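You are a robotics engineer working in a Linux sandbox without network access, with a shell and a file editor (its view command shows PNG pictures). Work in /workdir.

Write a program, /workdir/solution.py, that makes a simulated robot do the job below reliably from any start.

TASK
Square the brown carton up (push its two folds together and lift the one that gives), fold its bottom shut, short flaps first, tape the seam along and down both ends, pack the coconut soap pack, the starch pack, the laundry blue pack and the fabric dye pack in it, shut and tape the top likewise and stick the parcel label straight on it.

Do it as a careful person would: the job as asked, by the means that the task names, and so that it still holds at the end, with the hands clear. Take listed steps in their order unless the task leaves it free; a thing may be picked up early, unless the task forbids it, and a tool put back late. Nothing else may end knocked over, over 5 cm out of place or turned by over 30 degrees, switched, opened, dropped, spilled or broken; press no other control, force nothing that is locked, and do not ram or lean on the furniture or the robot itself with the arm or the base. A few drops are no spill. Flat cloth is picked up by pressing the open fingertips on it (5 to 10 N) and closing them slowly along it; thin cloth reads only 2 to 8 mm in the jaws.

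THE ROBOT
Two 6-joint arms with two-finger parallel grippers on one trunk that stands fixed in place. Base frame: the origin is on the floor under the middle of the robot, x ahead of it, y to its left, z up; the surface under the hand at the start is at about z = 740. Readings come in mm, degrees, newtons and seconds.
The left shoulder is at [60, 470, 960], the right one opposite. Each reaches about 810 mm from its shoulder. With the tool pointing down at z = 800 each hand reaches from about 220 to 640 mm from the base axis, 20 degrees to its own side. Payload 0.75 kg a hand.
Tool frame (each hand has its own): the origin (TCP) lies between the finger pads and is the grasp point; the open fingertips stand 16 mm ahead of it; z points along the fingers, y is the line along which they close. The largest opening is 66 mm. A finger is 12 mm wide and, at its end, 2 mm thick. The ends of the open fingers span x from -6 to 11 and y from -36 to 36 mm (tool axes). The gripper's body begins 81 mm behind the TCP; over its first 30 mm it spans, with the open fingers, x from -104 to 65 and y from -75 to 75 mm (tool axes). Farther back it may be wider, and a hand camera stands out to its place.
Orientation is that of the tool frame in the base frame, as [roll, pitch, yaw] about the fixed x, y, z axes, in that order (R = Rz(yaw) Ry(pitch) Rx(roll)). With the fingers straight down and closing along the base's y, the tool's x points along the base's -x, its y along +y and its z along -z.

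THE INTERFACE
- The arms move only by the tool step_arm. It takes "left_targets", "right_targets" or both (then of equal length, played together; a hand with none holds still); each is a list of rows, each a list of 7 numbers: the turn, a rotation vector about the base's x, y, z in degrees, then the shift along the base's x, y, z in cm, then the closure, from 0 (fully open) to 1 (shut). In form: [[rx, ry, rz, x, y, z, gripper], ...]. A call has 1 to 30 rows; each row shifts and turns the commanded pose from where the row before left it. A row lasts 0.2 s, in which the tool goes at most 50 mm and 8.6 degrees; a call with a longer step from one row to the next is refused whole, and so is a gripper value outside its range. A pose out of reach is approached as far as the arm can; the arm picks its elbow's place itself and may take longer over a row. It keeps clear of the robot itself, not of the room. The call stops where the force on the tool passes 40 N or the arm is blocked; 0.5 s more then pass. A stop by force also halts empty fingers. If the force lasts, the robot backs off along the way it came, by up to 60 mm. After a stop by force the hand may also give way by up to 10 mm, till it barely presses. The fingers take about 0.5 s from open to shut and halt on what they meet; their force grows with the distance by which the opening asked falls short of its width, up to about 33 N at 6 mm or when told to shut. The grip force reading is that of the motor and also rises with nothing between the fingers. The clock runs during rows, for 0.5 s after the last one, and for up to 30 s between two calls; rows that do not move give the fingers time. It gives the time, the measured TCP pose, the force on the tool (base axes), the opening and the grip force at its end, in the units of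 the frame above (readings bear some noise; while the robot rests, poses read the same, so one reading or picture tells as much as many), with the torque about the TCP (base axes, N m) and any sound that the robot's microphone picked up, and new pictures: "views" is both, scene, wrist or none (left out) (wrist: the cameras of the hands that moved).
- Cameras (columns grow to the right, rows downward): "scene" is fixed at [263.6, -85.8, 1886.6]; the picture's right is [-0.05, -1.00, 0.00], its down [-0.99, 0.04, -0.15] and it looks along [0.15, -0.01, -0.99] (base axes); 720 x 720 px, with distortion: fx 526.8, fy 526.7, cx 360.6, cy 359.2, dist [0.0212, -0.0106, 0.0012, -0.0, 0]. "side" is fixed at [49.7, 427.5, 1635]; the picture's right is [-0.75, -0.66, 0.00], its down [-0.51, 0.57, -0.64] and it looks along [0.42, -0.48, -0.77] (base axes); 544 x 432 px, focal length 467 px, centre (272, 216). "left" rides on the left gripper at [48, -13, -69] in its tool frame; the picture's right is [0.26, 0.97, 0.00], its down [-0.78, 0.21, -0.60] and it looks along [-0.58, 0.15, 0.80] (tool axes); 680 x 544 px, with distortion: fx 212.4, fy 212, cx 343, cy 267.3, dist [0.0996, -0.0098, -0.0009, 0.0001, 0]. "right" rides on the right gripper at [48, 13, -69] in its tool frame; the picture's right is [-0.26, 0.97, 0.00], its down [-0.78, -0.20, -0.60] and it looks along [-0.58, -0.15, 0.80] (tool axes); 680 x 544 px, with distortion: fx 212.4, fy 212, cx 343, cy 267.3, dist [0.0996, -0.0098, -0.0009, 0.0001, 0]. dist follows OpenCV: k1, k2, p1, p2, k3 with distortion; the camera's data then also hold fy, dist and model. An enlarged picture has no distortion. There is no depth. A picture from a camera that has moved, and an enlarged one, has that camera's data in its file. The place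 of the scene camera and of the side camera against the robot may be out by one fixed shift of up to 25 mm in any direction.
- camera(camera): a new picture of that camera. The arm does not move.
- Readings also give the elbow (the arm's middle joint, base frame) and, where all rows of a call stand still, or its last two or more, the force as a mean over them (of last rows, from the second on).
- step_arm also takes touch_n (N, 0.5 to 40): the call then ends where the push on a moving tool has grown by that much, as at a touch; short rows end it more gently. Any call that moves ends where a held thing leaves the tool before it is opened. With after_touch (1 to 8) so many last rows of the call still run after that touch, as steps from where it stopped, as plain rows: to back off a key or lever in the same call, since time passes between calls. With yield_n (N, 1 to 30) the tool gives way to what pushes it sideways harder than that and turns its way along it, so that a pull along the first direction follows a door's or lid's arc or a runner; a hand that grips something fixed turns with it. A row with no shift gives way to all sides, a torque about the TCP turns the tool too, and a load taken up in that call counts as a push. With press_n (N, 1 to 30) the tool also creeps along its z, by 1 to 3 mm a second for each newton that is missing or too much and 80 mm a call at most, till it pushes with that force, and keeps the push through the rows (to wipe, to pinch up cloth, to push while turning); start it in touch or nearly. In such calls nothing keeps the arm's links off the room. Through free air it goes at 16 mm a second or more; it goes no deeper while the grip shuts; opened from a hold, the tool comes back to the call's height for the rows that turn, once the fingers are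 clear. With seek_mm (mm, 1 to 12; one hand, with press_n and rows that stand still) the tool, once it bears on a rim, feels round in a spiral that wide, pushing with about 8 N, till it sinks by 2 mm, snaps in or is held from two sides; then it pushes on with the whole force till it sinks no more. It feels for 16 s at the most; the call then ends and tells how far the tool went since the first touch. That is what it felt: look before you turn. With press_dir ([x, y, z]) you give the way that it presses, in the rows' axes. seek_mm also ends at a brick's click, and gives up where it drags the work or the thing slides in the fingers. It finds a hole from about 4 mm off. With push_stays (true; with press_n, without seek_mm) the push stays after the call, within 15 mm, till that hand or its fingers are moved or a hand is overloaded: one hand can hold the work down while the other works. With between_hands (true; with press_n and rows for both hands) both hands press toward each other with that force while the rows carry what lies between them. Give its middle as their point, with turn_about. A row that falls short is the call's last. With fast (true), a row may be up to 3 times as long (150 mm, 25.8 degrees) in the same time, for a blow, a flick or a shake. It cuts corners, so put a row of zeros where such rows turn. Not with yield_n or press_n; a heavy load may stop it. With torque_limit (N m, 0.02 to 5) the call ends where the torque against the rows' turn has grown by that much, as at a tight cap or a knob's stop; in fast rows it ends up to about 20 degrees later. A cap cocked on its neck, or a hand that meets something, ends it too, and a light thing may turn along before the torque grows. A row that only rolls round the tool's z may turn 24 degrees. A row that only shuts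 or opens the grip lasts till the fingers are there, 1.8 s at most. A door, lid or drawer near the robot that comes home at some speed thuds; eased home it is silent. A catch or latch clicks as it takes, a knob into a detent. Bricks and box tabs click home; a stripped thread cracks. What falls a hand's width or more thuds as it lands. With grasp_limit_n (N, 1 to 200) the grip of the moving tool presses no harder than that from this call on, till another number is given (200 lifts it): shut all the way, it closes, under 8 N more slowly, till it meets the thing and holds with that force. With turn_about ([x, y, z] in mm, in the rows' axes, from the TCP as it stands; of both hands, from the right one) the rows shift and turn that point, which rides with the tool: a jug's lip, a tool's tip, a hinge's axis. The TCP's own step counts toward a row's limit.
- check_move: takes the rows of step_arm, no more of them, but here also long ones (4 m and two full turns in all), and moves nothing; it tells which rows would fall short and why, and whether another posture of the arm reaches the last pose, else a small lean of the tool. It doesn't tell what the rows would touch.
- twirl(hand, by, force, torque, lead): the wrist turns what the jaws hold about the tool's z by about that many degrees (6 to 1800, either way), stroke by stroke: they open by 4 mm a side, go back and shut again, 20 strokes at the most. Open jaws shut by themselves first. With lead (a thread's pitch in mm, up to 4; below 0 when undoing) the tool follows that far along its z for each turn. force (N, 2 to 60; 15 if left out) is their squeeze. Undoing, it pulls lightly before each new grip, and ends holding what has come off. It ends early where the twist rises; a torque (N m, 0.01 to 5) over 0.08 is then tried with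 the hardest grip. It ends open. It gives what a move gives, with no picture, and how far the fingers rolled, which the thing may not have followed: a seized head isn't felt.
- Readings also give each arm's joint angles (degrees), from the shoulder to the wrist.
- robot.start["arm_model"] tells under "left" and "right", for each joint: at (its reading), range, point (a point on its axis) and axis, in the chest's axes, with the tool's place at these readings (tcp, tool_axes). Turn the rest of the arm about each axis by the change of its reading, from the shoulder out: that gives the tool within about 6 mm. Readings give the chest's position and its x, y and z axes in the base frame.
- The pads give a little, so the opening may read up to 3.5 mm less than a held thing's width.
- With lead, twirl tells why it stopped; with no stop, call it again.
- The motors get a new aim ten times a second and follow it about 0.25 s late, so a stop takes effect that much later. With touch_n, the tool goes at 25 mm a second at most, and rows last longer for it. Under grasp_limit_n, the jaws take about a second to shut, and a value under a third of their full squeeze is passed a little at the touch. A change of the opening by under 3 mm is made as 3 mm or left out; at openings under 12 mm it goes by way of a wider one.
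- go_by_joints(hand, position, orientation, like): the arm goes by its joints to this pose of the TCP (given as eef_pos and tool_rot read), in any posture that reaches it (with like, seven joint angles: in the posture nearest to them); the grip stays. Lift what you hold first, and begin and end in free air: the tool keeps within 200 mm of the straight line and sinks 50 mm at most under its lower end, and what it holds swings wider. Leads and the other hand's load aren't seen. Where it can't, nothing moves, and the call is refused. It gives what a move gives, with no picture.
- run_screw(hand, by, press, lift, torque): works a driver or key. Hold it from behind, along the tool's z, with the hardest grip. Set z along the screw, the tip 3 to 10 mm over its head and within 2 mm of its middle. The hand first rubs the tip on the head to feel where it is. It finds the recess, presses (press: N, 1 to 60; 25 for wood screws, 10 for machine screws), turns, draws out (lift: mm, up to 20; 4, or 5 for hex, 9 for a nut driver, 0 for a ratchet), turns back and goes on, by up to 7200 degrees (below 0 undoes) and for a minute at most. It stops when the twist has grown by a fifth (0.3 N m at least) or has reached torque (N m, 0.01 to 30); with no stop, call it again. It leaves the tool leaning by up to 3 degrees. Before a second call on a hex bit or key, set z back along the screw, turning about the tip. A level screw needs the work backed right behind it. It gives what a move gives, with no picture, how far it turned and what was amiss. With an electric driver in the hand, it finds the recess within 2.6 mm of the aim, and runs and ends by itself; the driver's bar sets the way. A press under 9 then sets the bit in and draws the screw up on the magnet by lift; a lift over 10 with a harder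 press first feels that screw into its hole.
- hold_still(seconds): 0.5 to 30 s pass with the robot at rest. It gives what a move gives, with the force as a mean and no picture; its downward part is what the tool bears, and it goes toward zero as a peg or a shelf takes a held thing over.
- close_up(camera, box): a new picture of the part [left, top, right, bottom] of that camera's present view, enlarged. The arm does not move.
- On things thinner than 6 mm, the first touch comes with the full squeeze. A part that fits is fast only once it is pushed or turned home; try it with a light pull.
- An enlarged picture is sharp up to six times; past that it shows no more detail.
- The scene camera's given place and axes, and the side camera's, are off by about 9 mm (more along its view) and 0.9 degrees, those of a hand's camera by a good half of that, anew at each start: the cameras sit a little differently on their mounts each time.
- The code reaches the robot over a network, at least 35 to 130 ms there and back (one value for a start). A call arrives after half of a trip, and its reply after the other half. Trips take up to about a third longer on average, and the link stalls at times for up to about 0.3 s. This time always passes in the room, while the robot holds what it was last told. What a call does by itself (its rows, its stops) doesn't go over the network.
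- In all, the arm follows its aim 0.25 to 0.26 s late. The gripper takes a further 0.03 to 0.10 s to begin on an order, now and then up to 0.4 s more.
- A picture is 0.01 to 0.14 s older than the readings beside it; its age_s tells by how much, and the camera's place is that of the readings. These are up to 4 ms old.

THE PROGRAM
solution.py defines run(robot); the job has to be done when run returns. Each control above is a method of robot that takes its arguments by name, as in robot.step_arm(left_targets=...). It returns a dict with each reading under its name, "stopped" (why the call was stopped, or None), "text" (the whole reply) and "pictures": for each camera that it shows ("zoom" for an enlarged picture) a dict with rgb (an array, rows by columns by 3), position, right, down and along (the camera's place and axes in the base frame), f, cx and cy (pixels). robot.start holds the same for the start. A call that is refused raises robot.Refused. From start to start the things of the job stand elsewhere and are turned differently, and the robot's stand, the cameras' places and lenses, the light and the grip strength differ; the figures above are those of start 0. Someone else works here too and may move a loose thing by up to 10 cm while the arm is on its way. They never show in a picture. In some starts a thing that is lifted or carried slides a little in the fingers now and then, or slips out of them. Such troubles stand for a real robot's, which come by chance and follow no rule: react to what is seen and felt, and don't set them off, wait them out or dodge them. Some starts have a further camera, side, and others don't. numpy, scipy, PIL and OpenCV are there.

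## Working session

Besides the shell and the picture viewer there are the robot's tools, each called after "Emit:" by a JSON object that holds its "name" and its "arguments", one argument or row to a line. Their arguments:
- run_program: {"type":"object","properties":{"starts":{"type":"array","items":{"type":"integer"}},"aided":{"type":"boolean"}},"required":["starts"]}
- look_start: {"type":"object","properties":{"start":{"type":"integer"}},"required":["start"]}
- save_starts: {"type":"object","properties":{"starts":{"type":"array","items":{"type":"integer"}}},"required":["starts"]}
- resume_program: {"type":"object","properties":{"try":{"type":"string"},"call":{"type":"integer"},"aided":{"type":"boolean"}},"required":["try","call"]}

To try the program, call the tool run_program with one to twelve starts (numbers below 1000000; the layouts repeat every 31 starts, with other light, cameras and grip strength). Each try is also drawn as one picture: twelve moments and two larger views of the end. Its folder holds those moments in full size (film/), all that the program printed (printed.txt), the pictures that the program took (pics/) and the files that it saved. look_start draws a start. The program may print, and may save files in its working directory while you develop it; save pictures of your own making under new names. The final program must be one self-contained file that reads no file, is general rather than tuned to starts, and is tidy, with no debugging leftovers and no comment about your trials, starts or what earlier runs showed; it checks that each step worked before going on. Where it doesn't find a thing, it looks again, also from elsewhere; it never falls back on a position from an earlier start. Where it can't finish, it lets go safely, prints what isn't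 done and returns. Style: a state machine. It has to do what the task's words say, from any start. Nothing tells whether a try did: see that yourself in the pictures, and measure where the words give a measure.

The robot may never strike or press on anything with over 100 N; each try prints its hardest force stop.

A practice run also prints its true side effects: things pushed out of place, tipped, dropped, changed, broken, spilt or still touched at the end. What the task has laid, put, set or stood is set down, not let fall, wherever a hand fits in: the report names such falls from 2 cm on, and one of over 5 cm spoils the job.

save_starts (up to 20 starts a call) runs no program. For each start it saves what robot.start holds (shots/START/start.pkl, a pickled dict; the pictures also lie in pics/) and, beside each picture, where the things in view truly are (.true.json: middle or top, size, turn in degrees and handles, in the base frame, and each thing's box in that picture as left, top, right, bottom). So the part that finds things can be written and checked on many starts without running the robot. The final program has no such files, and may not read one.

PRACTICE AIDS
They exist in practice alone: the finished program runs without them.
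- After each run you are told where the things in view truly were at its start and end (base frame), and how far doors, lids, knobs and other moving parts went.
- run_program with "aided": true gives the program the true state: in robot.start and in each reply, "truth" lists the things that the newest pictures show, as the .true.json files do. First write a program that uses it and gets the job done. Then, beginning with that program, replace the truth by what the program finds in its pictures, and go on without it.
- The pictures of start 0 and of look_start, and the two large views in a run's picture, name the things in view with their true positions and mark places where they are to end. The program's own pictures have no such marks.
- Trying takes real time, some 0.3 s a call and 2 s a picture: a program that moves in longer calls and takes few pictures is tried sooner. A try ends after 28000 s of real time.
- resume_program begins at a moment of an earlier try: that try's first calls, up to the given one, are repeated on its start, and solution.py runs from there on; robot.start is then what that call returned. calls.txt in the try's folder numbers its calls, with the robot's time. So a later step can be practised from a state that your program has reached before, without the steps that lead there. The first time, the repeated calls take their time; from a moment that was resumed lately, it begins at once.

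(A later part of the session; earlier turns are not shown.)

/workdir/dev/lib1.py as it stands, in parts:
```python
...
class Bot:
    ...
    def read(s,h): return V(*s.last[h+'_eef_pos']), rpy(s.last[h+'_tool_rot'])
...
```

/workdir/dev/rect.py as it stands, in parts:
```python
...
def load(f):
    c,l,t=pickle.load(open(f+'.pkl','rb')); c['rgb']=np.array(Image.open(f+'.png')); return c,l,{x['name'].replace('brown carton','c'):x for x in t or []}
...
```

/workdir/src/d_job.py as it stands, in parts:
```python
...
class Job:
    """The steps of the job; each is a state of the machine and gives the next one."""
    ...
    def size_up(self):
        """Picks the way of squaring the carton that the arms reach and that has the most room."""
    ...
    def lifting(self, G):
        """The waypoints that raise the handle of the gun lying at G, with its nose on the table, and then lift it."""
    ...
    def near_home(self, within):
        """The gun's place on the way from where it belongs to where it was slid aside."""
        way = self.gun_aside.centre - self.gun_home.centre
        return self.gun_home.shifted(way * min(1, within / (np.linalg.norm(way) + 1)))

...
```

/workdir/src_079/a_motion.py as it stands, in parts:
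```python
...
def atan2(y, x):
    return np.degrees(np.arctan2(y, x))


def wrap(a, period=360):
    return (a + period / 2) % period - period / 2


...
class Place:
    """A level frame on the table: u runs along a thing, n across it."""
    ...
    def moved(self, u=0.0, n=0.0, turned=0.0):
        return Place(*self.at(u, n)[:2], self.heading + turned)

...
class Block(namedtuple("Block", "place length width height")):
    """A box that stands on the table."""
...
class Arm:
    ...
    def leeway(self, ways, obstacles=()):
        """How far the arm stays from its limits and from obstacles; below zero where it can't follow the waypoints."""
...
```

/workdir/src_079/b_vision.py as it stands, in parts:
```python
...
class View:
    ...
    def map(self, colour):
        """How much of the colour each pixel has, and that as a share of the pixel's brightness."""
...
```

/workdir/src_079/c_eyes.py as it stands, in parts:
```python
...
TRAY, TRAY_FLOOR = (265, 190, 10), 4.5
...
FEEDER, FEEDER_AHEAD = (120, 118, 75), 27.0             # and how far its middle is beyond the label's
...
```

```bash
cd /workdir && cat src/a_motion.py
```

```text
"""Squares up a flat carton, tapes its bottom, packs it, tapes its top and labels it.

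Lengths are in mm, angles in degrees, forces in newtons, all in the base frame unless said otherwise.
"""
from collections import Counter, namedtuple
from itertools import product

import cv2
import numpy as np
from scipy.optimize import least_squares
from scipy.spatial.transform import Rotation

TABLE = 740.0
X, Y, Z = np.eye(3)
ZERO = np.zeros(3)


class Trouble(Exception):
    """A step did not go as it should."""


class Blocked(Trouble):
    """A motion was stopped by force or fell short."""


# ------------------------------------------------------------------ geometry

def vec(*values):
    return np.array(values, float)


def unit(v):
    return np.asarray(v, float) / np.linalg.norm(v)


def sin(a):
    return np.sin(np.radians(a))


def cos(a):
    return np.cos(np.radians(a))


def tan(a):
    return np.tan(np.radians(a))


def atan2(y, x):
    return np.degrees(np.arctan2(y, x))


def wrap(a, period=360):
    return (a + period / 2) % period - period / 2


def turn(rotvec):
    return Rotation.from_rotvec(rotvec, degrees=True).as_matrix()


def turn_between(a, b):
    """The rotation vector that takes the axes a to the axes b."""
    return Rotation.from_matrix(b @ a.T).as_rotvec(degrees=True)


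def yaw(a):
    c, s = cos(a), sin(a)
    return np.array([[c, -s, 0], [s, c, 0], [0, 0, 1]])


def pitch(a):
    c, s = cos(a), sin(a)
    return np.array([[c, 0, s], [0, 1, 0], [-s, 0, c]])


def axes(z, y):
    """Tool axes with the fingers along z, closing as nearly along y as they can."""
    z = unit(z)
    y = unit(y - z * (y @ z))
    return np.stack([np.cross(y, z), y, z], 1)


def leaning(y, *leans):
    """Tool axes that point down and close along y, with the wrist leant by each (direction, angle)."""
    return axes(-Z - sum(d * tan(a) for d, a in leans), y)


class Place:
    """A level frame on the table: u runs along a thing, n across it."""

    def __init__(self, x, y, heading):
        self.centre = vec(x, y, TABLE)
        self.heading = heading
        self.u, self.n = yaw(heading).T[:2]

    def at(self, u=0.0, n=0.0, z=0.0):
        return self.centre + self.u * u + self.n * n + Z * z

    def local(self, p):
        return (p - self.centre) @ yaw(self.heading)

    def placed(self, points):
        return self.centre + points @ yaw(self.heading).T

    def moved(self, u=0.0, n=0.0, turned=0.0):
        return Place(*self.at(u, n)[:2], self.heading + turned)

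    def shifted(self, by):
        return Place(*(self.centre + by)[:2], self.heading)

    def near(self, other, distance, angle):
        return np.linalg.norm(self.centre - other.centre) < distance and abs(wrap(self.heading - other.heading)) < angle


class Block(namedtuple("Block", "place length width height")):
    """A box that stands on the table."""

    def distance(self, points, radii=0):
        """From the nearest of the balls round these points; below zero where one reaches inside."""
        beyond = np.abs(self.place.local(points)) - vec(self.length / 2, self.width / 2, self.height)
        return (np.linalg.norm(np.maximum(beyond, 0), axis=1) + np.minimum(beyond.max(1), 0) - radii).min()


# ------------------------------------------------------------------ the arms

HANDS = ("left", "right")
SIDE = {"left": -1, "right": 1}
SHOULDER = {"left": vec(60, 470, 960), "right": vec(60, -470, 960)}
UPPER_ARM, FOREARM, HAND, ELBOW_KINK = 305.94, 300.0, 199.7, 11.31
LOWEST, HIGHEST = vec(-172, -102, 4, -172, -103, -172), vec(172, 68, 176, 172, 124, 172)
STICTION = vec(0.2, 1.1, 0.5, 0.22, 0.23, 0.28)     # how far each joint stays behind its command
GIVE = vec(0.37, 0.27, 0.14, 0.59, 0.14, 2.1)       # how far each joint yields to one N m
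STRETCH = (0, 18, 40, 60), (-18, 0, 6, 42)          # leeway by elbow angle: a straight arm reads its friction as force
FINGERTIPS = vec(0, 0, 16)
FULL_OPENING = 66.0
CRUISE = 285.0                                      # the height above the table that is clear of all the work
HULL = np.array([(x, y, z) for x in (-25, 25) for y in (-75, -35, 0, 35, 75) for z in (-81, -111)]
                + [(x, y, z) for x, z in ((65, -69), (65, -94), (-101, -96), (-90, -150)) for y in (-25, 25)]
                + [(x, y, z) for x in (-35, 35) for y in (-35, 35) for z in (-140, -200)]
                + [(x, y, -35) for x in (-18, 22) for y in (-52, 52)], float)      # points on the hand's body
PEDESTAL = Block(Place(0, 0, 0), 340, 1300, 94)

Way = namedtuple("Way", "p R grip push", defaults=(None,) * 4)
Way.__doc__ = "A waypoint: the working point, tool axes, closure and force to exert; None keeps the last."


def links(hand, q):
    """The elbow, the wrist, the tool's axes and the six joint axes at the joint angles q."""
    s = SIDE[hand]
    trunk = yaw(s * q[0])
    forearm = trunk @ pitch(q[1] + q[2])
    rolled = forearm @ yaw(s * q[3])
    R = rolled @ pitch(q[4]) @ yaw(s * q[5])
    elbow = SHOULDER[hand] + (trunk @ pitch(q[1] + ELBOW_KINK))[:, 2] * UPPER_ARM
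    wrist = elbow + forearm[:, 2] * FOREARM
    return elbow, wrist, R, (s * Z, trunk[:, 1], trunk[:, 1], s * forearm[:, 2], rolled[:, 1], s * R[:, 2])


def forward(hand, q):
    _, wrist, R, _ = links(hand, q)
    return wrist + R[:, 2] * HAND, R


def inverse(hand, p, R):
    """The joint angles (elbow up, wrist bent forward) of a TCP pose, or None where it is too far."""
    s = SIDE[hand]
    w = p - R[:, 2] * HAND - SHOULDER[hand]
    d = np.linalg.norm(w)
    if d > UPPER_ARM + FOREARM - 2:
        return None
    base = atan2(w[1], w[0])
    raised = np.degrees(np.arccos((UPPER_ARM ** 2 + d * d - FOREARM ** 2) / (2 * UPPER_ARM * d)))
    bent = np.degrees(np.arccos((d * d - UPPER_ARM ** 2 - FOREARM ** 2) / (2 * UPPER_ARM * FOREARM)))
    shoulder = atan2(np.hypot(w[0], w[1]), w[2]) - raised - ELBOW_KINK
    elbow = bent + ELBOW_KINK
    M = (yaw(base) @ pitch(shoulder + elbow)).T @ R
    return vec(s * base, shoulder, elbow, s * atan2(M[1, 2], M[0, 2]),
               np.degrees(np.arccos(np.clip(M[2, 2], -1, 1))), s * atan2(M[2, 1], -M[2, 0]))


def sag(hand, q):
    """How far the joints sink under the arm's own weight."""
    _, _, R, axis = links(hand, q)
    moment, out = np.cross(R[:, 2], -Z), sin(q[1] + q[2])
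    return vec(0, 1.2 * sin(q[1] + ELBOW_KINK) + 0.55 * out, 0.4 * out,
               0.55 * moment @ axis[3], 0.15 * moment @ axis[4], 0)


def strain(hand, q, force, point):
    """How far the joints' commands must lead for a point of the tool to exert a force."""
    elbow, wrist, R, axis = links(hand, q)
    p = wrist + R @ (point + Z * HAND)
    pivots = (SHOULDER[hand], SHOULDER[hand], elbow, wrist, wrist, wrist)
    return GIVE * vec(*[np.cross(p - o, force) @ a for o, a in zip(pivots, axis)]) / 1000


class Arm:
    """One arm's calibration, its load and what it was last told."""

    def __init__(self, hand):
        self.hand = hand
        self.offset, self.shift = np.zeros(6), ZERO     # true pose = forward(reading + offset) + shift
        self.mount = np.zeros(6)                        # the hand camera's turn and shift on its mount
        self.point = FINGERTIPS                         # the working point, in the tool's frame
        self.weight, self.weight_at, self.load = 0.0, ZERO, []  # the load's parts are convex, in the tool's frame
        self.grip, self.push = 0.0, ZERO
        self.command = self.aim = None
        self.adrift = False                             # whether the commanded pose is only roughly known
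        self.lag, self.trim = np.zeros(6), np.zeros(6)

    def pose(self, q):
        p, R = forward(self.hand, q + self.offset)
        return p + self.shift + R @ self.point, R

    def solve(self, p, R):
        """The joint readings that put the working point at p, or None where the arm can't."""
        q = inverse(self.hand, p - self.shift - R @ self.point, R)
        if q is None or np.any(q - self.offset < LOWEST) or np.any(q - self.offset > HIGHEST):
            return None
        return q - self.offset

    def leeway(self, ways, obstacles=()):
        """How far the arm stays from its limits and from obstacles; below zero where it can't follow the waypoints."""
        path = [inverse(self.hand, way.p - self.shift - way.R @ self.point, way.R) for way in ways]
        if any(q is None for q in path):
            return -100.0
        path = np.array(path) - self.offset
        if len(path) > 1 and np.abs(np.diff(path, axis=0))[:, 3:].max() > 130:
            return -100.0
        hull = np.concatenate([way.p + (HULL - self.point) @ way.R.T for way in ways])
        room = min(block.distance(hull) for block in (PEDESTAL, *obstacles))
        elbow = min(np.interp(path[:, 2].min(), *STRETCH), 160 - path[:, 2].max())
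        return min((path - LOWEST).min(), (HIGHEST - path).min(), elbow, path[:, 4].min() - 8, room / 3)

    def arch(self, q, steps):
        """The way to q with the joints turning evenly, and the shoulder drawn back so that the hand leaves and arrives steeply."""
        points = np.array([self.pose(k)[0] for k in np.linspace(self.aim, q, 21)])
        gone = np.append(0, np.cumsum(np.linalg.norm(np.diff(points[:, :2], axis=0), axis=1)))
        wanted = np.minimum(TABLE + CRUISE, np.minimum(points[0, 2] + gone / 2, points[-1, 2] + (gone[-1] - gone) / 2))
        rise = np.degrees((wanted - points[:, 2]) / np.linalg.norm((points - SHOULDER[self.hand])[:, :2], axis=1))
        back = np.clip(max(rise[1:-1] / sin(np.arange(9, 180, 9))), 0, 9)
        return np.linspace(self.aim, q, steps + 1) - np.outer(sin(np.linspace(0, 180, steps + 1)), vec(0, back, 0, 0, 0, 0))

    def lead(self, q, lag, push):
        """The TCP pose to command so that the soft joints come to rest at q."""
        load = strain(self.hand, q, push, self.point) + strain(self.hand, q, Z * self.weight, self.weight_at)
        return forward(self.hand, q - sag(self.hand, q) + STICTION * lag + self.trim + load)

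    def unload(self):
        self.point, self.weight, self.load = FINGERTIPS, 0.0, []

    def restart(self, command, q, adrift):
        self.command, self.aim, self.push, self.adrift = command, q, ZERO, adrift
        self.lag, self.trim = np.clip(sag(self.hand, q) / STICTION, -1, 1), np.zeros(6)


class Body:
    """Moves the two arms in true coordinates, allowing for their sag, friction and give."""

    def __init__(self, robot):
        self.robot = robot
        self.reading = robot.start
        self.arms = {hand: Arm(hand) for hand in HANDS}
        self.sounds = []

    def call(self, control, **arguments):
        try:
            reply = getattr(self.robot, control)(**arguments)
        except self.robot.Refused as refusal:
            raise Trouble(f"{control} was refused: {refusal}") from refusal
        if "left_eef_pos" in reply:
            self.reading = reply
        if reply.get("heard"):
            self.sounds += str(reply["heard"]).split(", ")
        return reply

    def joints(self, hand):
        return np.array(self.reading[hand + "_joint angles"], float)[[0, 1, 3, 4, 5, 6]]

    def pose(self, hand):
        return self.arms[hand].pose(self.joints(hand))

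    def aim(self, hand):
        return self.arms[hand].pose(self.arms[hand].aim)

    def miss(self, hand):
        """Where the working point is, less where it should be."""
        return self.pose(hand)[0] - self.aim(hand)[0]

    def opening(self, hand):
        return self.reading[hand + "_grip_width"]

    def holds(self, hand):
        """Whether a hand is shut on something as thick as a pack or a handle."""
        return self.arms[hand].grip == 1 and self.opening(hand) > 15

    def ease(self, ways, obstacles=()):
        return min(self.arms[hand].leeway(ways[hand], obstacles) for hand in ways)

    def choose(self, options, plan, enough=6, obstacles=()):
        """The first option whose waypoints the hands follow with ease, or else the easiest."""
        return max(options, key=lambda option: min(enough, self.ease(plan(option), obstacles)))

    def wait(self, seconds):
        self.call("hold_still", seconds=seconds)

    def take_over(self, hand, p, R):
        """Brings an arm to a pose by the robot's own planner, which fixes its commanded pose."""
        angles = Rotation.from_matrix(R).as_euler("xyz", degrees=True)
        self.call("go_by_joints", hand=hand, position=p.tolist(), orientation=angles.tolist(),
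                  like=[float(a) for a in self.reading[hand + "_joint angles"]])
        self.arms[hand].restart((p, R), self.joints(hand), False)

    def steady(self, *hands):
        """Fixes the commanded poses again that a stop has left uncertain."""
        for hand in hands:
            arm = self.arms[hand]
            if arm.adrift:
                self.take_over(hand, *forward(hand, arm.aim - sag(hand, arm.aim)))

    def grip(self, hand, closure, **options):
        """Shuts or opens the fingers with the arm at rest; gives the opening reached."""
        self.arms[hand].grip = closure
        self.call("step_arm", **{hand + "_targets": [[0, 0, 0, 0, 0, 0, closure]] * 2}, **options)
        return self.opening(hand)

    def move(self, ways, step=25, twist=6):
        """Straight moves through waypoints, the hands in time with each other; step is mm a row."""
        legs = {}
        for hand, way in ways.items():
            arm = self.arms[hand]
            legs[hand] = [Way(*self.aim(hand), arm.grip, arm.push)]
            for given in ([way] if isinstance(way, Way) else way):
                legs[hand].append(Way(*[old if new is None else new for old, new in zip(legs[hand][-1], given)]))
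        paths = {hand: [] for hand in legs}
        for i in range(1, max(map(len, legs.values()))):
            pairs = {hand: (leg[min(i - 1, len(leg) - 1)], leg[min(i, len(leg) - 1)]) for hand, leg in legs.items()}
            rows = max(max(np.linalg.norm(b.p - a.p) / step, np.linalg.norm(turn_between(a.R, b.R)) / twist,
                           np.linalg.norm(b.push - a.push) / 4) for a, b in pairs.values())
            rows = max(1, int(np.ceil(rows - 1e-6)))
            for hand, (a, b) in pairs.items():
                for k in np.arange(1, rows + 1) / rows:
                    q = self.arms[hand].solve(a.p + (b.p - a.p) * k, turn(turn_between(a.R, b.R) * k) @ a.R)
                    last = paths[hand][-1][0] if paths[hand] else self.arms[hand].aim
                    if q is None or np.abs(q - last).max() > 60:
                        raise Trouble(f"the {hand} arm can't go straight to {b.p.round()}")
                    paths[hand].append((q, b.grip, a.push + (b.push - a.push) * k))
        self.play(paths)

    def swing(self, ways, step=42, twist=7.5):
        """Moves by the joints through free air."""
        self.steady(*ways)
        ends = {hand: self.arms[hand].solve(way.p, way.R) for hand, way in ways.items()}
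        for hand, q in ends.items():
            if q is None:
                raise Trouble(f"the {hand} arm can't reach {ways[hand].p.round()}")
        if all(np.abs(q - self.arms[hand].aim).max() < 0.1 and ways[hand].grip is None for hand, q in ends.items()):
            return
        rows = 1
        for hand, q in ends.items():
            poses = [forward(hand, k) for k in self.arms[hand].arch(q, 20)]
            for (p, R), (p2, R2) in zip(poses, poses[1:]):
                rows = max(rows, 20 * np.linalg.norm(p2 - p) / step, 20 * np.linalg.norm(turn_between(R, R2)) / twist)
        paths = {}
        for hand, q in ends.items():
            arm = self.arms[hand]
            grip = arm.grip if ways[hand].grip is None else ways[hand].grip
            paths[hand] = [(k, grip, ZERO) for k in arm.arch(q, int(np.ceil(rows)))[1:]]
        self.play(paths)
        for hand in ways:
            self.arms[hand].adrift = np.linalg.norm(self.miss(hand)) > 18
        self.steady(*ways)

    def settle(self, *hands, within=1.5, tries=3):
        """Trims the commands of free hands until they stand where they should."""
        for _ in range(tries):
            astray = [hand for hand in hands if np.linalg.norm(self.miss(hand)) > within]
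            if not astray:
                return
            for hand in astray:
                arm = self.arms[hand]
                error = arm.aim - self.joints(hand)
                wrong, onward = np.abs(error) > 0.1, np.sign(error) == np.sign(arm.lag)
                arm.trim = np.clip(arm.trim + error * wrong * np.where(onward, 0.9, 0.5), -0.7, 0.7)
                lag = np.sign(error) * np.where(onward, np.maximum(np.abs(arm.lag), 0.8), 0.5)
                arm.lag = np.where(wrong, lag, arm.lag)
            self.play({hand: [(self.arms[hand].aim, self.arms[hand].grip, self.arms[hand].push)] for hand in astray})

    def play(self, paths):
        """Sends paths of (joint angles, closure, force) to the robot as rows."""
        states = {}
        for hand, path in paths.items():
            arm = self.arms[hand]
            states[hand] = [(arm.command, arm.aim, arm.lag, arm.grip, arm.push)]
            for q, grip, push in path:
                _, last, lag, _, _ = states[hand][-1]
                lag = np.clip(lag + (q - last) / 0.15, -1, 1)
                states[hand].append((arm.lead(q, lag, push), q, lag, grip, push))
        rows, after = {hand: [] for hand in paths}, {hand: [] for hand in paths}
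        for i in range(1, len(next(iter(states.values())))):
            steps = {hand: (s[i][0][0] - s[i - 1][0][0], turn_between(s[i - 1][0][1], s[i][0][1]))
                     for hand, s in states.items()}
            parts = 1 + int(max(max(np.linalg.norm(d) / 49, np.linalg.norm(r) / 8.5) for d, r in steps.values()))
            for hand, (shift, rotvec) in steps.items():
                (p, R), q = states[hand][i - 1][:2]
                _, q2, lag, grip, push = states[hand][i]
                for k in np.arange(1, parts + 1) / parts:
                    rows[hand].append([float(v) for v in (*rotvec / parts, *shift / parts / 10, grip)])
                    after[hand].append(((p + shift * k, turn(rotvec * k) @ R), q + (q2 - q) * k, lag, grip, push))
        for i in range(0, len(next(iter(rows.values()))), 30):
            reply = self.call("step_arm", **{hand + "_targets": rows[hand][i:i + 30] for hand in rows})
            short = any("out of reach" in key for key in reply)
            for hand in rows:
                arm = self.arms[hand]
                arm.command, arm.aim, arm.lag, arm.grip, arm.push = after[hand][i:i + 30][-1]
            if reply["stopped"] or short:
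                self.regain({hand: after[hand][i:i + 30] for hand in rows}, "now the measured" in str(reply["stopped"]))
                raise Blocked(reply["stopped"] or "a pose was out of reach")

    def regain(self, planned, reset):
        """Works out the commanded poses after a call that ended early; a reset makes both the measured ones."""
        for hand in HANDS if reset else planned:
            q = self.joints(hand)
            if reset:
                R = Rotation.from_euler("xyz", self.reading[hand + "_tool_rot"], degrees=True).as_matrix()
                command = vec(*self.reading[hand + "_eef_pos"]), R
            else:
                command = min(planned[hand], key=lambda state: np.abs(state[1] - q).sum())[0]
            self.arms[hand].restart(command, q, True)
```

```bash
cd /workdir && grep -n "GUN_ROLL\b\|GUN_ROLLER =\|GUN_HEIGHT =\|GUN_ROLL,\|GUN_HEIGHT," src/b_vision.py src/c_eyes.py | cut -c1-220; grep -n "tape gu" runs/080_start119/log.txt | head -8 | cut -c1-200; for s in 105 106 107 110 112 117 118 119 120 121 122 123; do echo -n "$s: "; grep -A1 "== check_seam" runs/080_start$s/log.txt | grep "see#" | sed 's/.*carton \[[^]]*\] \(-*[0-9]*\) \(\[[^]]*\]\).*/\1 \2/' | tr '\n' ' '; echo; done; cat dev/fake.py | head -60
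```

```text
src/c_eyes.py:10:GUN_ROLL, GUN_ROLLER, GUN_HEIGHT = vec(129.5, 27.3, 0), vec(235, -33, 0), 29.3
src/c_eyes.py:60:    middle = origin + frame @ GUN_ROLL
17: see#59 tape gu [353 -373] 9 s0.96 d0.2 err [1.1 -3.1] 0.9
20: conf#65 tape gu [351 -373] 9 s0.96 d0.3 err [-0. -2.9] 0.9
27: see#76 tape gu [302 -417] 8 s0.97 d0.2 err [0.5 -1. ] -0.9
30: conf#81 tape gu [302 -416] 9 s0.95 d0.6 err [0.3 -0.5] -0.3
72: see#147 tape gu [302 -416] 8 s0.94 d0.2 err [0.6 -0.9] -0.8
73: conf#149 tape gu [304 -418] 9 s0.99 d0.2 err [2.2 -3.2] -0.2
84: see#156 tape gu [323 -411] 8 s0.91 d0.2 err [0.9 -1.1] -0.1
85: conf#158 tape gu [323 -412] 9 s0.94 d0.3 err [0.6 -2.4] 0.6
105: -32 [92 86 90 88 90] -26 [89 86 90 88 91] 
106: -32 [92 97 91 91 90] -26 [90 86 88 89 91] 
107: -29 [92 104 91 91 89] -28 [90 87 90 91 94] 
110: -31 [92 89 90 86 90] -29 [90 85 90 85 89] 
112: -31 [91 87 90 89 90] -27 [89 86 90 87 90] 
117: -33 [91 85 90 86 90] -29 [90 87 90 87 93] 
118: -30 [92 87 90 86 90] -28 [89 86 90 89 90] 
119: -33 [92 53 89 55 91] -33 [92 53 88 54 92] -33 [92 52 88 54 92] -34 [92 88 90 89 90] -26 [90 86 91 87 88] 
120: -32 [92 89 90 88 91] -23 [89 73 88 76 88] -24 [89 93 93 91 89] -23 [89 97 91 91 92] 
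121: -31 [91 86 90 88 90] -29 [90 86 90 86 90] 
122: -33 [92 88 90 90 90] -29 [90 85 89 87 89] 
123: -31 [91 92 90 89 92] -27 [90 92 89 90 95] 
"""smoke test of solution.py with a kinematic robot and a scripted, rendered world: python3 dev/fake.py [start]"""
import sys,os,json,glob
st=int(sys.argv[1]) if len(sys.argv)>1 else 15
W='/workdir'; exec(open(W+'/solution.py').read()); LAY=pickle.load(open(W+'/dev/layouts.pkl','rb'))[st]
os.makedirs(f'/tmp/fake{st}',exist_ok=True); os.chdir(f'/tmp/fake{st}'); [os.remove(f) for f in glob.glob('*')]
Rot=Rotation; WORLD={}; PAINT={BROWN:(170,125,80),BLUE:(40,80,170),GREEN:(120,170,120),YELLOW:(200,180,60),RED:(180,50,50),WHITE:(250,250,250),None:(60,60,60)}
class Robot:
    class Refused(Exception): pass
    def __init__(s):
        s.start=pickle.load(open(f'{W}/shots/{st}/start.pkl','rb')); s.start.pop('truth',0)
        s.P={h:(np.array(s.start[h+'_eef_pos']),Rot.from_euler('xyz',s.start[h+'_tool_rot'],degrees=True).as_matrix()) for h in HANDS}; s.t=0
        s.lens={h:(s.P[h][1].T@(s.start['pictures'][h]['position']-s.P[h][0]),s.P[h][1].T@axes_of(s.start['pictures'][h])) for h in HANDS}
        for p in s.start['pictures'].values(): p['rgb']=np.full_like(p['rgb'],150)
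    def rep(s,pics={}):
        r=dict(t=s.t,stopped=None,text='',pictures=pics,heard='rip' if CUR[0] in('start_tape','round_edge','tape_seam','tape_far_end') else 'snap' if CUR[0]=='cut_tape' else None)
        for h,(p,R) in s.P.items():
            q=inverse(h,p,R); w={'stand_up':3,'fetch_pack':48,'stow_pack':48,'fetch_label':0,'lay_label':0}.get(CUR[0],22)
            r.update({h+'_eef_pos':list(p),h+'_tool_rot':list(Rot.from_matrix(R).as_euler('xyz',degrees=True)),h+'_joint angles':list(np.insert(q+sag(h,q),2,0)),h+'_contact_force':[0,0,0],h+'_wrist_torque':[0,0,0],h+'_grip_width':w,h+'_gripper_force':0})
        return r
    def go_by_joints(s,hand,position,orientation,like=None): s.P[hand]=np.array(position),Rot.from_euler('xyz',orientation,degrees=True).as_matrix(); return s.rep()
    def step_arm(s,left_targets=None,right_targets=None,**k):
        json.dumps([left_targets,right_targets,k])
        for h,rows in (('left',left_targets),('right',right_targets)):
            for r in rows or []:
                assert np.linalg.norm(r[:3])<=8.6 and np.linalg.norm(r[3:6])<=5 and 0<=r[6]<=1 and len(rows)<=30
                p,R=s.P[h]; s.P[h]=p+np.array(r[3:6])*10,Rot.from_rotvec(r[:3],degrees=True).as_matrix()@R
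        s.t+=.2*len(left_targets or right_targets)+.6; return s.rep()
    def hold_still(s,seconds): s.t+=seconds; return s.rep()
    def draw(s,c):
        c['rgb']=np.full(c['rgb'].shape,150,'u1'); v=View('',c,c['position'],axes_of(c))
        for parts in WORLD.values():
            for col,V in parts:
                V=(V[:,None]+(V-V[:,None])*vec(0,.25,.5)[:,None,None,None]).reshape(-1,3); V=V[v.rays(V)[1]>10]
                if len(V)>2: cv2.fillConvexPoly(c['rgb'],cv2.convexHull((v.project(V)*8).astype(np.int32)),PAINT[col],shift=3)
        return c
    def camera(s,camera):
        c=dict(s.start['pictures'][camera]); c.pop('dist',0)
        if camera in HANDS:
            q=inverse(camera,*s.P[camera]); p,R=forward(camera,q+sag(camera,q)); c['position']=p+R@s.lens[camera][0]; c['right'],c['down'],c['along']=(R@s.lens[camera][1]).T
        return s.rep({camera:s.draw(c)})
    def close_up(s,camera,box):
        json.dumps(box); c=dict(s.start['pictures'][camera]); k=720/(box[2]-box[0]); c.pop('dist',0); c.pop('fy',0)
        c.update(f=c['f']*k,cx=(c['cx']-box[0])*k,cy=(c['cy']-box[1])*k,rgb=np.zeros((720,720,3))); return s.rep({'zoom':s.draw(c)})
CUR=['']; _mark=DevBody.mark
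def mark(s,n): CUR[0]=n; _mark(s,n)
DevBody.mark=mark; _find=Job.find; _check=Job.check_gun
def find(s,things,near,*a):
    t=things[0]; shape=np.array(t.usual)
    if t.name=='carton': P=(Place(*LAY['c']) if shape[0]<5 else near.moved(-5)) if len(shape)==1 else s.station.moved(turned=4 if shape[1]>40 else 0)
    elif t.name=='tape gun': P=s.gun_aside if CUR[0]=='make_room' or CUR[0]=='fetch_gun' and s.face=='bottom' else Place(*LAY['gun']).moved(-93.7,-17.3)
    elif t.name=='label': P=near if CUR[0] in('lay_label','press_label') else Place(*LAY['lab'][:2],LAY['lab'][2]+90)
    else: P=Place(*LAY['packs'][t.name.split()[-2]])
    if CUR[0]=='stow_pack': n=s.next_pack(); WORLD[n]=lying_pack(n).model(P.moved(*PACKING[n][:2]),[])
    WORLD[t.name]=t.model(P,shape); return _find(s,things,near,*a)
def check(s):
    p,R=s.body.pose('right'); p=p-R@s.body.arms['right'].point; G=R@s.gun_axes; WORLD['tape gun']=tape_gun(p-G@GUN_GRIP,G); _check(s); del WORLD['tape gun']
_miss=Body.miss
Body.miss=lambda s,h: _miss(s,h)*(CUR[0] not in('turn_over','start_tape','tape_far_end'))
_taped=Eyes.tape_contrast; Eyes.tape_contrast=lambda *a:_taped(*a)*0+1/a[-1]*40
Job.find=find; Job.check_gun=check
```

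```bash
cd /workdir && cat > dev/twist.py <<'EOF'
"""which gun places and twists size_up picks on the 31 layouts"""
import sys,pickle
W='/workdir'; exec(''.join(open(W+f'/src/{n}.py').read() for n in ('a_motion','b_vision','c_eyes','d_job')))
LAYS=pickle.load(open(W+'/dev/layouts.pkl','rb'))
class R: start=pickle.load(open(f'{W}/shots/15/start.pkl','rb'))
def twist_of(job,G):
    w=job.lifting(G); Rr=w[1].R; n=-Rr[:,1]
    return wrap(atan2(n[1],n[0])-90-G.heading), job.body.arms['right'].leeway(w)
for st in (range(31) if len(sys.argv)<2 else map(int,sys.argv[1:])):
    L=LAYS[st]; job=Job(R); G=Place(*L['gun']).moved(-93.7,-17.3); K=Place(*L['c'])
    packs=[Place(*p) for p in L['packs'].values()]
    heading = packs[0].heading + np.mean([wrap(P.heading - packs[0].heading, 180) for P in packs])
    job.tray = Block(Place(*np.mean([P.centre[:2] for P in packs], 0), heading), *TRAY)
    job.feeder=Block(Place(*L['lab'][:2],L['lab'][2]+90).moved(FEEDER_AHEAD), *FEEDER)
    job.find_gun=lambda:G; job.gun_home=G
    job.find_carton=lambda *a,**k:namedtuple('S','place')(K)
    job.size_up(); A=job.gun_aside
    print(st,'home',G.centre[:2].round(),round(G.heading),'tw %d ease %.1f'%twist_of(job,G),'| aside',(A.centre-G.centre)[:2].round(),'tw %d ease %.1f'%twist_of(job,A),'| near28 tw %d ease %.1f'%twist_of(job,job.near_home(28)))
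EOF
time python3 dev/twist.py
```

```text
0 home [ 374. -422.] -3 tw -2 ease 2.1 | aside [0. 0.] tw -2 ease 2.1 | near28 tw -2 ease 2.1
1 home [ 399. -447.] 13 tw 4 ease 2.3 | aside [0. 0.] tw 4 ease 2.3 | near28 tw 4 ease 2.3
2 home [ 392. -322.] -10 tw 0 ease 16.5 | aside [0. 0.] tw 0 ease 16.5 | near28 tw 0 ease 16.5
3 home [ 332. -344.] -7 tw 0 ease 9.1 | aside [-70. -30.] tw 0 ease 2.2 | near28 tw 0 ease 6.3
4 home [ 357. -331.] 0 tw 0 ease 9.7 | aside [0. 0.] tw 0 ease 9.7 | near28 tw 0 ease 9.7
5 home [ 343. -300.] 2 tw 0 ease 11.7 | aside [0. 0.] tw 0 ease 11.7 | near28 tw 0 ease 11.7
6 home [ 372. -310.] -7 tw 0 ease 15.1 | aside [0. 0.] tw 0 ease 15.1 | near28 tw 0 ease 15.1
7 home [ 410. -330.] 1 tw 0 ease 6.8 | aside [  0. -35.] tw 0 ease 3.0 | near28 tw 0 ease 3.8
8 home [ 330. -266.] 2 tw 0 ease 13.8 | aside [  0. -50.] tw 0 ease 9.3 | near28 tw 0 ease 11.3
9 home [ 331. -211.] -4 tw 0 ease 20.8 | aside [  0. -75.] tw 0 ease 13.4 | near28 tw 0 ease 18.0
10 home [ 366. -279.] 0 tw 0 ease 15.2 | aside [0. 0.] tw 0 ease 15.2 | near28 tw 0 ease 15.2
11 home [ 423. -334.] 14 tw -7 ease 2.1 | aside [0. 0.] tw -7 ease 2.1 | near28 tw -7 ease 2.1
12 home [ 339. -426.] 4 tw -7 ease 1.6 | aside [0. 0.] tw -7 ease 1.6 | near28 tw -7 ease 1.6
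13 home [ 372. -357.] -3 tw 0 ease 8.3 | aside [0. 0.] tw 0 ease 8.3 | near28 tw 0 ease 8.3
14 home [ 357. -232.] 0 tw 0 ease 19.5 | aside [  0. -35.] tw 0 ease 16.2 | near28 tw 0 ease 16.9
15 home [ 357. -381.] 0 tw 0 ease 3.5 | aside [0. 0.] tw 0 ease 3.5 | near28 tw 0 ease 3.5
16 home [ 345. -437.] 0 tw -5 ease 2.1 | aside [0. 0.] tw -5 ease 2.1 | near28 tw -5 ease 2.1
17 home [ 340. -357.] -7 tw 0 ease 8.6 | aside [-70. -10.] tw 0 ease 3.1 | near28 tw 0 ease 6.2
18 home [ 380. -273.] 1 tw 0 ease 14.5 | aside [  0. -50.] tw 0 ease 9.0 | near28 tw 0 ease 11.5
19 home [ 337. -419.] -3 tw -1 ease 2.1 | aside [0. 0.] tw -1 ease 2.1 | near28 tw -1 ease 2.1
20 home [ 355. -219.] -5 tw 0 ease 21.8 | aside [  0. -55.] tw 0 ease 16.5 | near28 tw 0 ease 19.1
21 home [ 359. -361.] -4 tw 0 ease 9.2 | aside [0. 0.] tw 0 ease 9.2 | near28 tw 0 ease 9.2
22 home [ 378. -291.] -2 tw 0 ease 14.9 | aside [0. 0.] tw 0 ease 14.9 | near28 tw 0 ease 14.9
23 home [ 343. -264.] 3 tw 0 ease 14.8 | aside [-20. -45.] tw 0 ease 9.3 | near28 tw 0 ease 11.7
24 home [ 364. -419.] 7 tw -10 ease 2.2 | aside [0. 0.] tw -10 ease 2.2 | near28 tw -10 ease 2.2
25 home [ 356. -203.] 0 tw 0 ease 22.4 | aside [  0. -75.] tw 0 ease 15.1 | near28 tw 0 ease 19.5
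26 home [ 345. -374.] 8 tw -3 ease 1.7 | aside [-45. -50.] tw -15 ease 1.8 | near28 tw -6 ease 2.2
27 home [ 407. -282.] 0 tw 0 ease 13.2 | aside [0. 0.] tw 0 ease 13.2 | near28 tw 0 ease 13.2
28 home [ 408. -313.] 14 tw -4 ease 2.2 | aside [0. 0.] tw -4 ease 2.2 | near28 tw -4 ease 2.2
29 home [ 353. -329.] 0 tw 0 ease 10.3 | aside [  0. -15.] tw 0 ease 8.5 | near28 tw 0 ease 8.5
30 home [ 422. -301.] -4 tw 0 ease 13.5 | aside [0. 0.] tw 0 ease 13.5 | near28 tw 0 ease 13.5
real	0m10.131s
user	0m10.166s
sys	0m0.064s
```

```bash
cd /workdir && for s in 105 106 107 110 112 117 118 119 120 121 122 123; do echo "-- $s"; grep -A4 "== lay_gun_down" runs/080_start$s/log.txt | grep "^#.* r p" | awk 'NR%3!=0' | cut -c1-60 | paste - - ; done; grep -n "gun" runs/080_start105/log.txt | grep -v "^.*see#\|conf#\| T " | cut -c1-200 | head -20; sed -n '/def gun_in_hand/,/^    def [a-z_]*(self.*):$/p' src/c_eyes.py
```

```text
-- 105
#196 r p[444 -439 857] e[5 -1 5] F[1 -1 5] g22	#197 r p[397 -436 746] e[1 -1 2] F[0 0 14] g22
#432 r p[449 -429 855] e[4 -2 3] F[1 -1 6] g22	#433 r p[402 -428 746] e[1 -3 1] F[1 0 13] g22
-- 106
#187 r p[479 -358 857] e[2 3 5] F[2 0 6] g22	#188 r p[434 -358 747] e[0 2 2] F[1 0 17] g22
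#429 r p[481 -361 856] e[3 0 4] F[2 1 6] g22	#430 r p[436 -359 747] e[1 0 2] F[0 -1 17] g22
-- 107
#203 r p[460 -263 860] e[1 1 8] F[2 0 4] g22	#204 r p[417 -263 745] e[1 1 0] F[1 0 11] g22
#431 r p[462 -235 854] e[3 1 3] F[3 2 3] g22	#432 r p[422 -234 752] e[6 2 8] F[1 -1 20] g22
-- 110
#199 r p[368 -377 852] e[2 0 1] F[2 0 5] g22	#200 r p[327 -372 749] e[3 0 4] F[-7 0 20] g22
#438 r p[436 -371 854] e[-1 1 2] F[1 1 6] g22	#439 r p[395 -366 749] e[1 0 4] F[-4 0 23] g22
-- 112
#185 r p[439 -429 855] e[2 0 3] F[2 0 6] g22	#186 r p[397 -425 748] e[3 -2 4] F[-2 1 19] g22
#414 r p[438 -431 854] e[1 -3 2] F[1 1 5] g22	#415 r p[393 -426 746] e[-1 -3 1] F[-2 0 15] g22
-- 117
#190 r p[470 -410 858] e[2 3 6] F[1 0 4] g22	#191 r p[424 -410 749] e[0 2 4] F[0 -1 15] g22
#430 r p[468 -411 856] e[1 2 4] F[3 0 5] g22	#431 r p[423 -412 747] e[-1 1 2] F[3 0 7] g22
-- 118
#193 r p[465 -280 857] e[2 0 5] F[2 0 4] g22	#194 r p[422 -279 747] e[3 0 2] F[0 0 15] g22
#435 r p[463 -213 852] e[1 0 0] F[4 2 4] g22	#436 r p[422 -213 747] e[2 1 3] F[1 0 17] g22
-- 119
#265 r p[402 -415 856] e[3 0 4] F[2 0 6] g22	#266 r p[362 -408 749] e[5 2 4] F[-3 -1 15] g22
#513 r p[458 -360 859] e[3 0 8] F[2 0 6] g22	#514 r p[412 -363 748] e[0 1 4] F[1 1 16] g22
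-- 120
#189 r p[521 -276 865] e[3 0 13] F[5 2 2] g22	#190 r p[476 -277 748] e[1 -1 3] F[2 0 16] g22
#438 r p[520 -276 862] e[2 -1 11] F[8 3 3] g22	#439 r p[478 -277 750] e[3 -1 5] F[2 -1 20] g22
#507 r p[522 -277 862] e[4 -2 10] F[6 3 3] g22	#508 r p[480 -278 753] e[5 -2 8] F[1 -1 21] g22
-- 121
#182 r p[519 -285 858] e[3 1 6] F[12 5 -1] g22	#183 r p[476 -294 747] e[2 1 2] F[3 0 6] g22
#441 r p[520 -287 856] e[4 -1 4] F[16 6 0] g22	#442 r p[478 -295 749] e[5 0 4] F[2 0 9] g22
-- 122
#180 r p[462 -336 856] e[3 2 5] F[4 1 5] g22	#181 r p[419 -336 748] e[3 1 3] F[2 0 14] g22
#415 r p[462 -336 856] e[3 2 4] F[2 2 4] g22	#416 r p[416 -337 747] e[0 0 2] F[1 0 15] g22
-- 123
#184 r p[526 -306 851] e[2 -1 -1] F[13 5 0] g22	#185 r p[482 -302 746] e[1 -1 1] F[2 0 10] g22
#419 r p[527 -304 852] e[3 0 1] F[13 5 -1] g22	#420 r p[482 -301 746] e[1 0 1] F[3 0 10] g22
70:== fetch_gun @143 t294
125:== lay_gun_down @194 t392
130:== tidy_gun @199 t406
227:== fetch_gun @383 t754
283:== lay_gun_down @430 t849
288:== tidy_gun @435 t863
    def gun_in_hand(self, before):
        """The gun's handle and axes in the right tool's frame, where its axes were before; None if it isn't there."""
        p, R = self.body.pose("right")
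        tcp, views = p - R @ self.body.arms["right"].point, self.look(["right"], p, 0)

        def held(along, up, swung, prised=0, rolled=0, aside=0):
            """It slides and swings between the pads; the other ways to move are the jaws' give, which doesn't last."""
            frame = pitch(swung) @ before @ yaw(prised) @ turn(X * rolled)
            return frame @ (vec(along, aside, up) - GUN_GRIP), frame

        def model(values):
            handle, frame = held(*values)
            return tape_gun(tcp + R @ handle, R @ frame)

        found = fit(views, model, np.zeros(6), [8, 8, 6, 3, 1.5, 1], (24, 16, 10, 6, 4, 3), 3)
        return held(*found.values[:3]) if found.support > 0.5 else None

    def bare_seam(self, K, height):
```

```bash
cd /workdir && for s in 105 106 110 115; do echo "-- $s"; cat runs/079_start$s/printed.txt | cut -c1-250; done; cat dev/x9.py | head -40
```

```text
-- 105
fetch_pack: stopped in row 9 (left hand): the held thing left the tool; the commanded pose is now the measured one.
lay_gun_down: stopped in row 13 (right hand): the force on the tool passed its limit at 40 N (the readings are from after the stop); the commanded pose is now the measured one.
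The parcel is packed, taped and labelled.
-- 106
lay_gun_down: stopped in row 13 (right hand): the force on the tool passed its limit at 42 N (the readings are from after the stop); the commanded pose is now the measured one.
The parcel is packed, taped and labelled.
-- 110
lay_gun_down: a pose was out of reach.
The parcel is packed, taped and labelled.
-- 115
fetch_gun: the tape gun does not sit in the fingers.
The parcel is packed, taped and labelled.
class DevJob(Job): pass
_tell=DevBody.tell
def tell(s):
    _tell(s); t=s.truth
    log('  H',*[x for h in HANDS for x in (s.pose(h)[0].round(),s.joints(h).round(),vec(*s.reading[h+'_contact_force']).round(),s.opening(h))])
    log('  P',*[(k[:7],[int(x) for x in v['centre']],v.get('yaw'),v.get('tilt')) for k,v in t.items() if k.endswith('pack') and v['n']==s.n], t.get('gun',{}).get('handles'))
DevBody.tell=tell
_call=DevBody.call
def call(s,control,**a):
    r=_call(s,control,**a)
    if control=='step_arm' and (r['stopped'] or any('out of reach' in k for k in r)): log('  TEXT',r['text'][:700].replace('\n','; '),'ROWS',{k:len(v) for k,v in a.items() if k.endswith('targets')})
    return r
DevBody.call=call
def run(robot): drive(robot,STATE)
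```

```bash
cd /workdir && sed -n 70,130p runs/080_start107/log.txt | cut -c1-170; cat dev/shim.py | head -80 | cut -c1-220
```

```text
 see#147 carton [378 -15] -29 [92 53 97 52 103] s0.96 d0.2 err [-1.2 0.2] -0.0 | bB52 bW89 fB52 lB102 lW91 rB99 rW91
== fetch_gun @147 t310
#148 grip r 0.25 -> 49.2 F0.0 2.8s
 see#151 tape gu [355 -265] -0 s0.94 d0.2 err [1. 0.7] -0.3
 conf#153 tape gu [357 -264] 0 s0.99 d0.2 err [2.1 1.8] 0.1
#154 r p[418 -259 753] e[2 5 7] F[-1 -1 8] g48
#158 grip r 0.52 -> 30.8 F0.1 1.2s
#159 grip r 1.00 -> 22.0 F10.4 5.0s
#160 r p[459 -270 846] e[0 -6 -6] F[-13 -5 -3] g22
#161 grip r 1.00 -> 21.8 F28.0 1.0s
#162 r p[493 -268 947] e[-1 -4 -5] F[-15 -6 -8] g22
 inhand#163 [-36.2 0. -41. ] 35.1 side 0.0 true [-38. 4.3 -37.4] 33.2 side 0.7
== hold_flaps @163 t341
 conf#166 carton [377 -12] -30 [92 49 98 51 102] s0.89 d0.4 err [-2.6 2. ] -0.7 | bB52 bW89 fB52 lB102 lW91 rB99 rW91
#167 l p[382 -16 964] e[0 1 -2] F[1 -2 5] g56
#171 l p[382 -16 922] e[0 1 -1] F[-2 -2 27] g32
== start_tape @171 t354
 inhand#173 [-36.3 0. -40.7] 34.9 side 0.0 true [-36.3 -4.4 -40.4] 33.5 side 0.7
#174 r p[497 -87 862] e[-2 -4 -3] F[0 0 1] g22
 inhand#178 [-36.1 0. -40.7] 35.0 side 0.0 true [-37.3 -4.1 -40.8] 33.8 side 0.2
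#179 r p[468 -63 881] e[7 -1 5] F[-8 -7 -6] g24
 NOTE#180 {'heard': 'rip, rip, rip'}
#180 r p[466 -64 917] e[6 -2 -3] F[6 0 -12] g24
== round_edge @180 t370
 NOTE#181 {'heard': 'rip'}
#181 r p[456 -58 941] e[-2 1 0] F[16 10 -1] g22
 NOTE#182 {'heard': 'rip, rip'}
#182 r p[432 -43 936] e[4 0 5] F[11 6 12] g22
== shift_hold @182 t377
#183 l p[383 -18 943] e[1 -1 2] F[3 -5 -6] g33
#184 l p[364 61 946] e[2 0 2] F[-4 2 2] g0
 conf#185 carton [378 -16] -29 [90 90 90 90 90] s0.84 d0.4 err [-0.1 0.4] 0.2 | bB91 bW89 fB91 lB104 lW91 rB104 rW91
#186 l p[363 63 920] e[0 2 -2] F[-6 4 23] g0
== tape_seam @186 t385
 NOTE#187 {'heard': 'rip, rip, rip'}
#187 r p[299 33 934] e[3 2 3] F[0 -9 5] g22
 conf#188 carton [377 -17] -30 [91 90 90 90 90] s0.92 d0.4 err [-0.2 -0.8] -0.3 | bB91 bW89 fB91 lB104 lW91 rB104
#189 r p[292 37 935] e[5 0 4] F[0 -10 6] g22
== tape_far_end @189 t391
#190 r p[249 55 895] e[-6 1 -1] F[4 -14 -3] g22
 inhand#191 [-31.8 0. -35. ] 31.7 side 0.0 true [-30.9 -5.3 -30.4] 29.8 side 0.6
 NOTE#192 {'heard': 'rip'}
#192 r p[276 44 915] e[-4 4 -2] F[0 -8 -2] g22
 NOTE#193 {'heard': 'rip'}
#193 r p[275 43 888] e[-5 2 -2] F[-3 4 0] g22
== cut_tape @193 t401
#194 r p[279 39 886] e[-4 1 -4] F[-6 18 -8] g23
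#195 r p[283 38 885] e[-3 1 -3] F[-6 18 -8] g23
 NOTE#196 {'heard': 'snap'}
#196 r p[283 38 883] e[-3 1 -3] F[-5 17 -7] g23
== clear_seam @196 t405
#197 r p[251 58 970] e[0 1 1] F[0 2 -9] g22
#198 l p[364 64 953] e[2 3 1] F[1 -1 -7] g0
#199 l p[344 107 1012] e[2 1 0] F[9 -7 0] g0
#201 r p[511 -89 959] e[-2 1 5] F[-14 -8 -11] g22
== lay_gun_down @201 t417
#203 r p[460 -263 860] e[1 1 8] F[2 0 4] g22
#204 r p[417 -263 745] e[1 1 0] F[1 0 11] g22
#205 grip r 0.25 -> 49.2 F0.2 1.2s
#206 r p[417 -260 870] e[1 4 3] F[-1 1 -7] g50
== tidy_gun @206 t431


# ================= dev shim
import pickle, re, time, base64, io, traceback
from PIL import Image
np.set_printoptions(precision=1,suppress=True,linewidth=160)
DRY=False
def log(*a):
    s=re.sub(r'\[ ','[',re.sub(r'  +',' ',' '.join(str(x) for x in a)))
    if DRY: DRYLOG.append(s); return
    with open('log.txt','a') as f: print(s,file=f)
GL=globals()
def light(t):
    try: return ('T',t.name,[type(c.cell_contents).__name__ for c in t.model.__closure__ or []])
    except Exception: return None
THINGS={}
def remember(f):
    def g(*a,**k):
        t=f(*a,**k); THINGS[id(t)]=(f.__name__,a,k,t); return t
    g.__name__=f.__name__; return g
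for _n in ('lying','standing','lying_pack','flat_label','held_label'): GL[_n]=remember(GL[_n])
class Pk(pickle.Pickler):
    def persistent_id(s,o):
        if isinstance(o,Thing): return ('thing',)+THINGS[id(o)][:3] if id(o) in THINGS else ('name',[k for k,v in GL.items() if v is o][0])
        if isinstance(o,type) and GL.get(o.__name__) is o: return ('name',o.__name__)
class Upk(pickle.Unpickler):
    def persistent_load(s,n): return GL[n[1]] if n[0]=='name' else GL[n[1]](*n[2],**n[3])
def dumps(o): f=io.BytesIO(); Pk(f).dump(o); return f.getvalue()
def brief(r): return {k:v for k,v in r.items() if k.startswith(('left_','right_')) or k=='t'}
class DevBody(Body):
    n=0; truth={}; job=None; quiet=False; cur=''
    def __getstate__(s): return {k:v for k,v in s.__dict__.items() if k not in('robot','reading','states')}
    def call(s,control,**a):
        r=Body.call(s,control,**a); s.n+=1; s.take(r)
        odd={k:v for k,v in r.items() if not k.startswith(('left_','right_','chest','stops so','head pan')) and 'allow a turn' not in k and k not in('t','text','pictures','truth') and v}
        if odd: log(f'  NOTE#{s.n}',str(odd)[:200])
        return r
    def take(s,r):
        if r.get('truth'): s.truth={**s.truth,**{t['name'].replace('brown carton','c').replace('blue tape ',''):dict(t,n=s.n) for t in r['truth']}}
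    def mark(s,name):
        if DRY: return
        if not hasattr(s,'states'): s.states={}
        s.cur=name; s.stamp=s.reading['t']; s.stampq=s.joints('right'); s.states[s.n]=(name,dumps(s.job)); pickle.dump(s.states,open('states.pkl','wb')); log(f'== {name} @{s.n} t{s.reading["t"]:.0f}')
    def play(s,paths):
        try: Body.play(s,paths)
        finally:
            if not DRY and not s.quiet and len(next(iter(paths.values())))>1: log(f"#{s.n}",*[f"{h[0]} p{s.pose(h)[0].round().astype(int)} e{s.miss(h).round().astype(int)} F{vec(*s.reading[h+'_contact_force']).round().as
        if not DRY and not s.quiet and s.cur in TRACE: TRACE[s.cur](s.job)
    def grip(s,h,c,**k):
        t=s.reading['t']; w=Body.grip(s,h,c,**k); log(f"#{s.n} grip {h[0]} {c:.2f} -> {w} F{s.reading[h+'_gripper_force']} {s.reading['t']-t:.1f}s"); return w
    def swing(s,*a,**k):
        was=s.quiet; s.quiet=True
        try: Body.swing(s,*a,**k)
        finally: s.quiet=was
    def snap(s,name,P=None,mm=260):
        if DRY: return
        e=s.job.eyes; was=e.keep; e.keep=False; v=e.look(['scene'],vec(400,-30,830) if P is None else P,mm)[0]; e.keep=was
        Image.fromarray(np.clip(v.rgb,0,255).astype('u1')).save(f'p{s.n:03d}_{name}.png'); s.tell()
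    def flaps(s): return ' '.join(f"{k[2:].replace(' bottom','B').replace(' top','T').replace(' flap','').replace(' wall','W').replace('left','l').replace('right','r').replace('front','f').replace('back','b')}{v['now']:.
    def tell(s):
        t=s.truth
        if t: log('  T',s.flaps(),*[(n,[int(x) for x in t[n]['centre']],t[n].get('yaw'),t[n].get('tilt')) for n in ('c','gun') if n in t])
    def frame(s):
        t=s.truth; c=vec(*t['c']['centre']); t={k:v for k,v in t.items() if t['c']['n']-v['n']<3}
        W=-unit(np.mean([x['axis'] for k,x in t.items() if k.endswith(' wall')],0))
        u=unit(np.mean([vec(*t['c '+k+' flap']['axis'])*g for k,g in (('front top',1),('front bottom',-1),('back top',-1),('back bottom',1)) if 'c '+k+' flap' in t],0))
        skew=np.mean([t[k]['now'] if 'left' in k or 'right' in k else 180-t[k]['now'] for k in t if k.endswith(' wall')])
        u=unit(u-W*(u@W)); return c,u,W,np.cross(u,W),skew
    def true_place(s,thing):
        t=s.truth
        if thing.name=='carton':
            if len(thing.usual)==1: return Place(*t['c']['centre'][:2],t['c']['yaw'])
            c,u,w,n,skew=s.frame(); return Place(*(c+n*76.75+u*75*cos(skew))[:2],wrap(atan2(u[1],u[0])+45,180)-45)
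        if thing.name=='tape gun': return Place(*t['gun']['handles'][0][:2],t['gun']['yaw'])
        if thing.name=='label': return Place(*t['parcel label']['centre'][:2],t['parcel label']['yaw']+90)
        return Place(*t[thing.name]['centre'][:2],t[thing.name]['yaw'])
class DevEyes(Eyes):
    keep=True
    def __getstate__(s):
        d=dict(s.__dict__); d['scene']=dict(s.scene,rgb=s.scene['rgb'].shape); del d['overview']; return d
```

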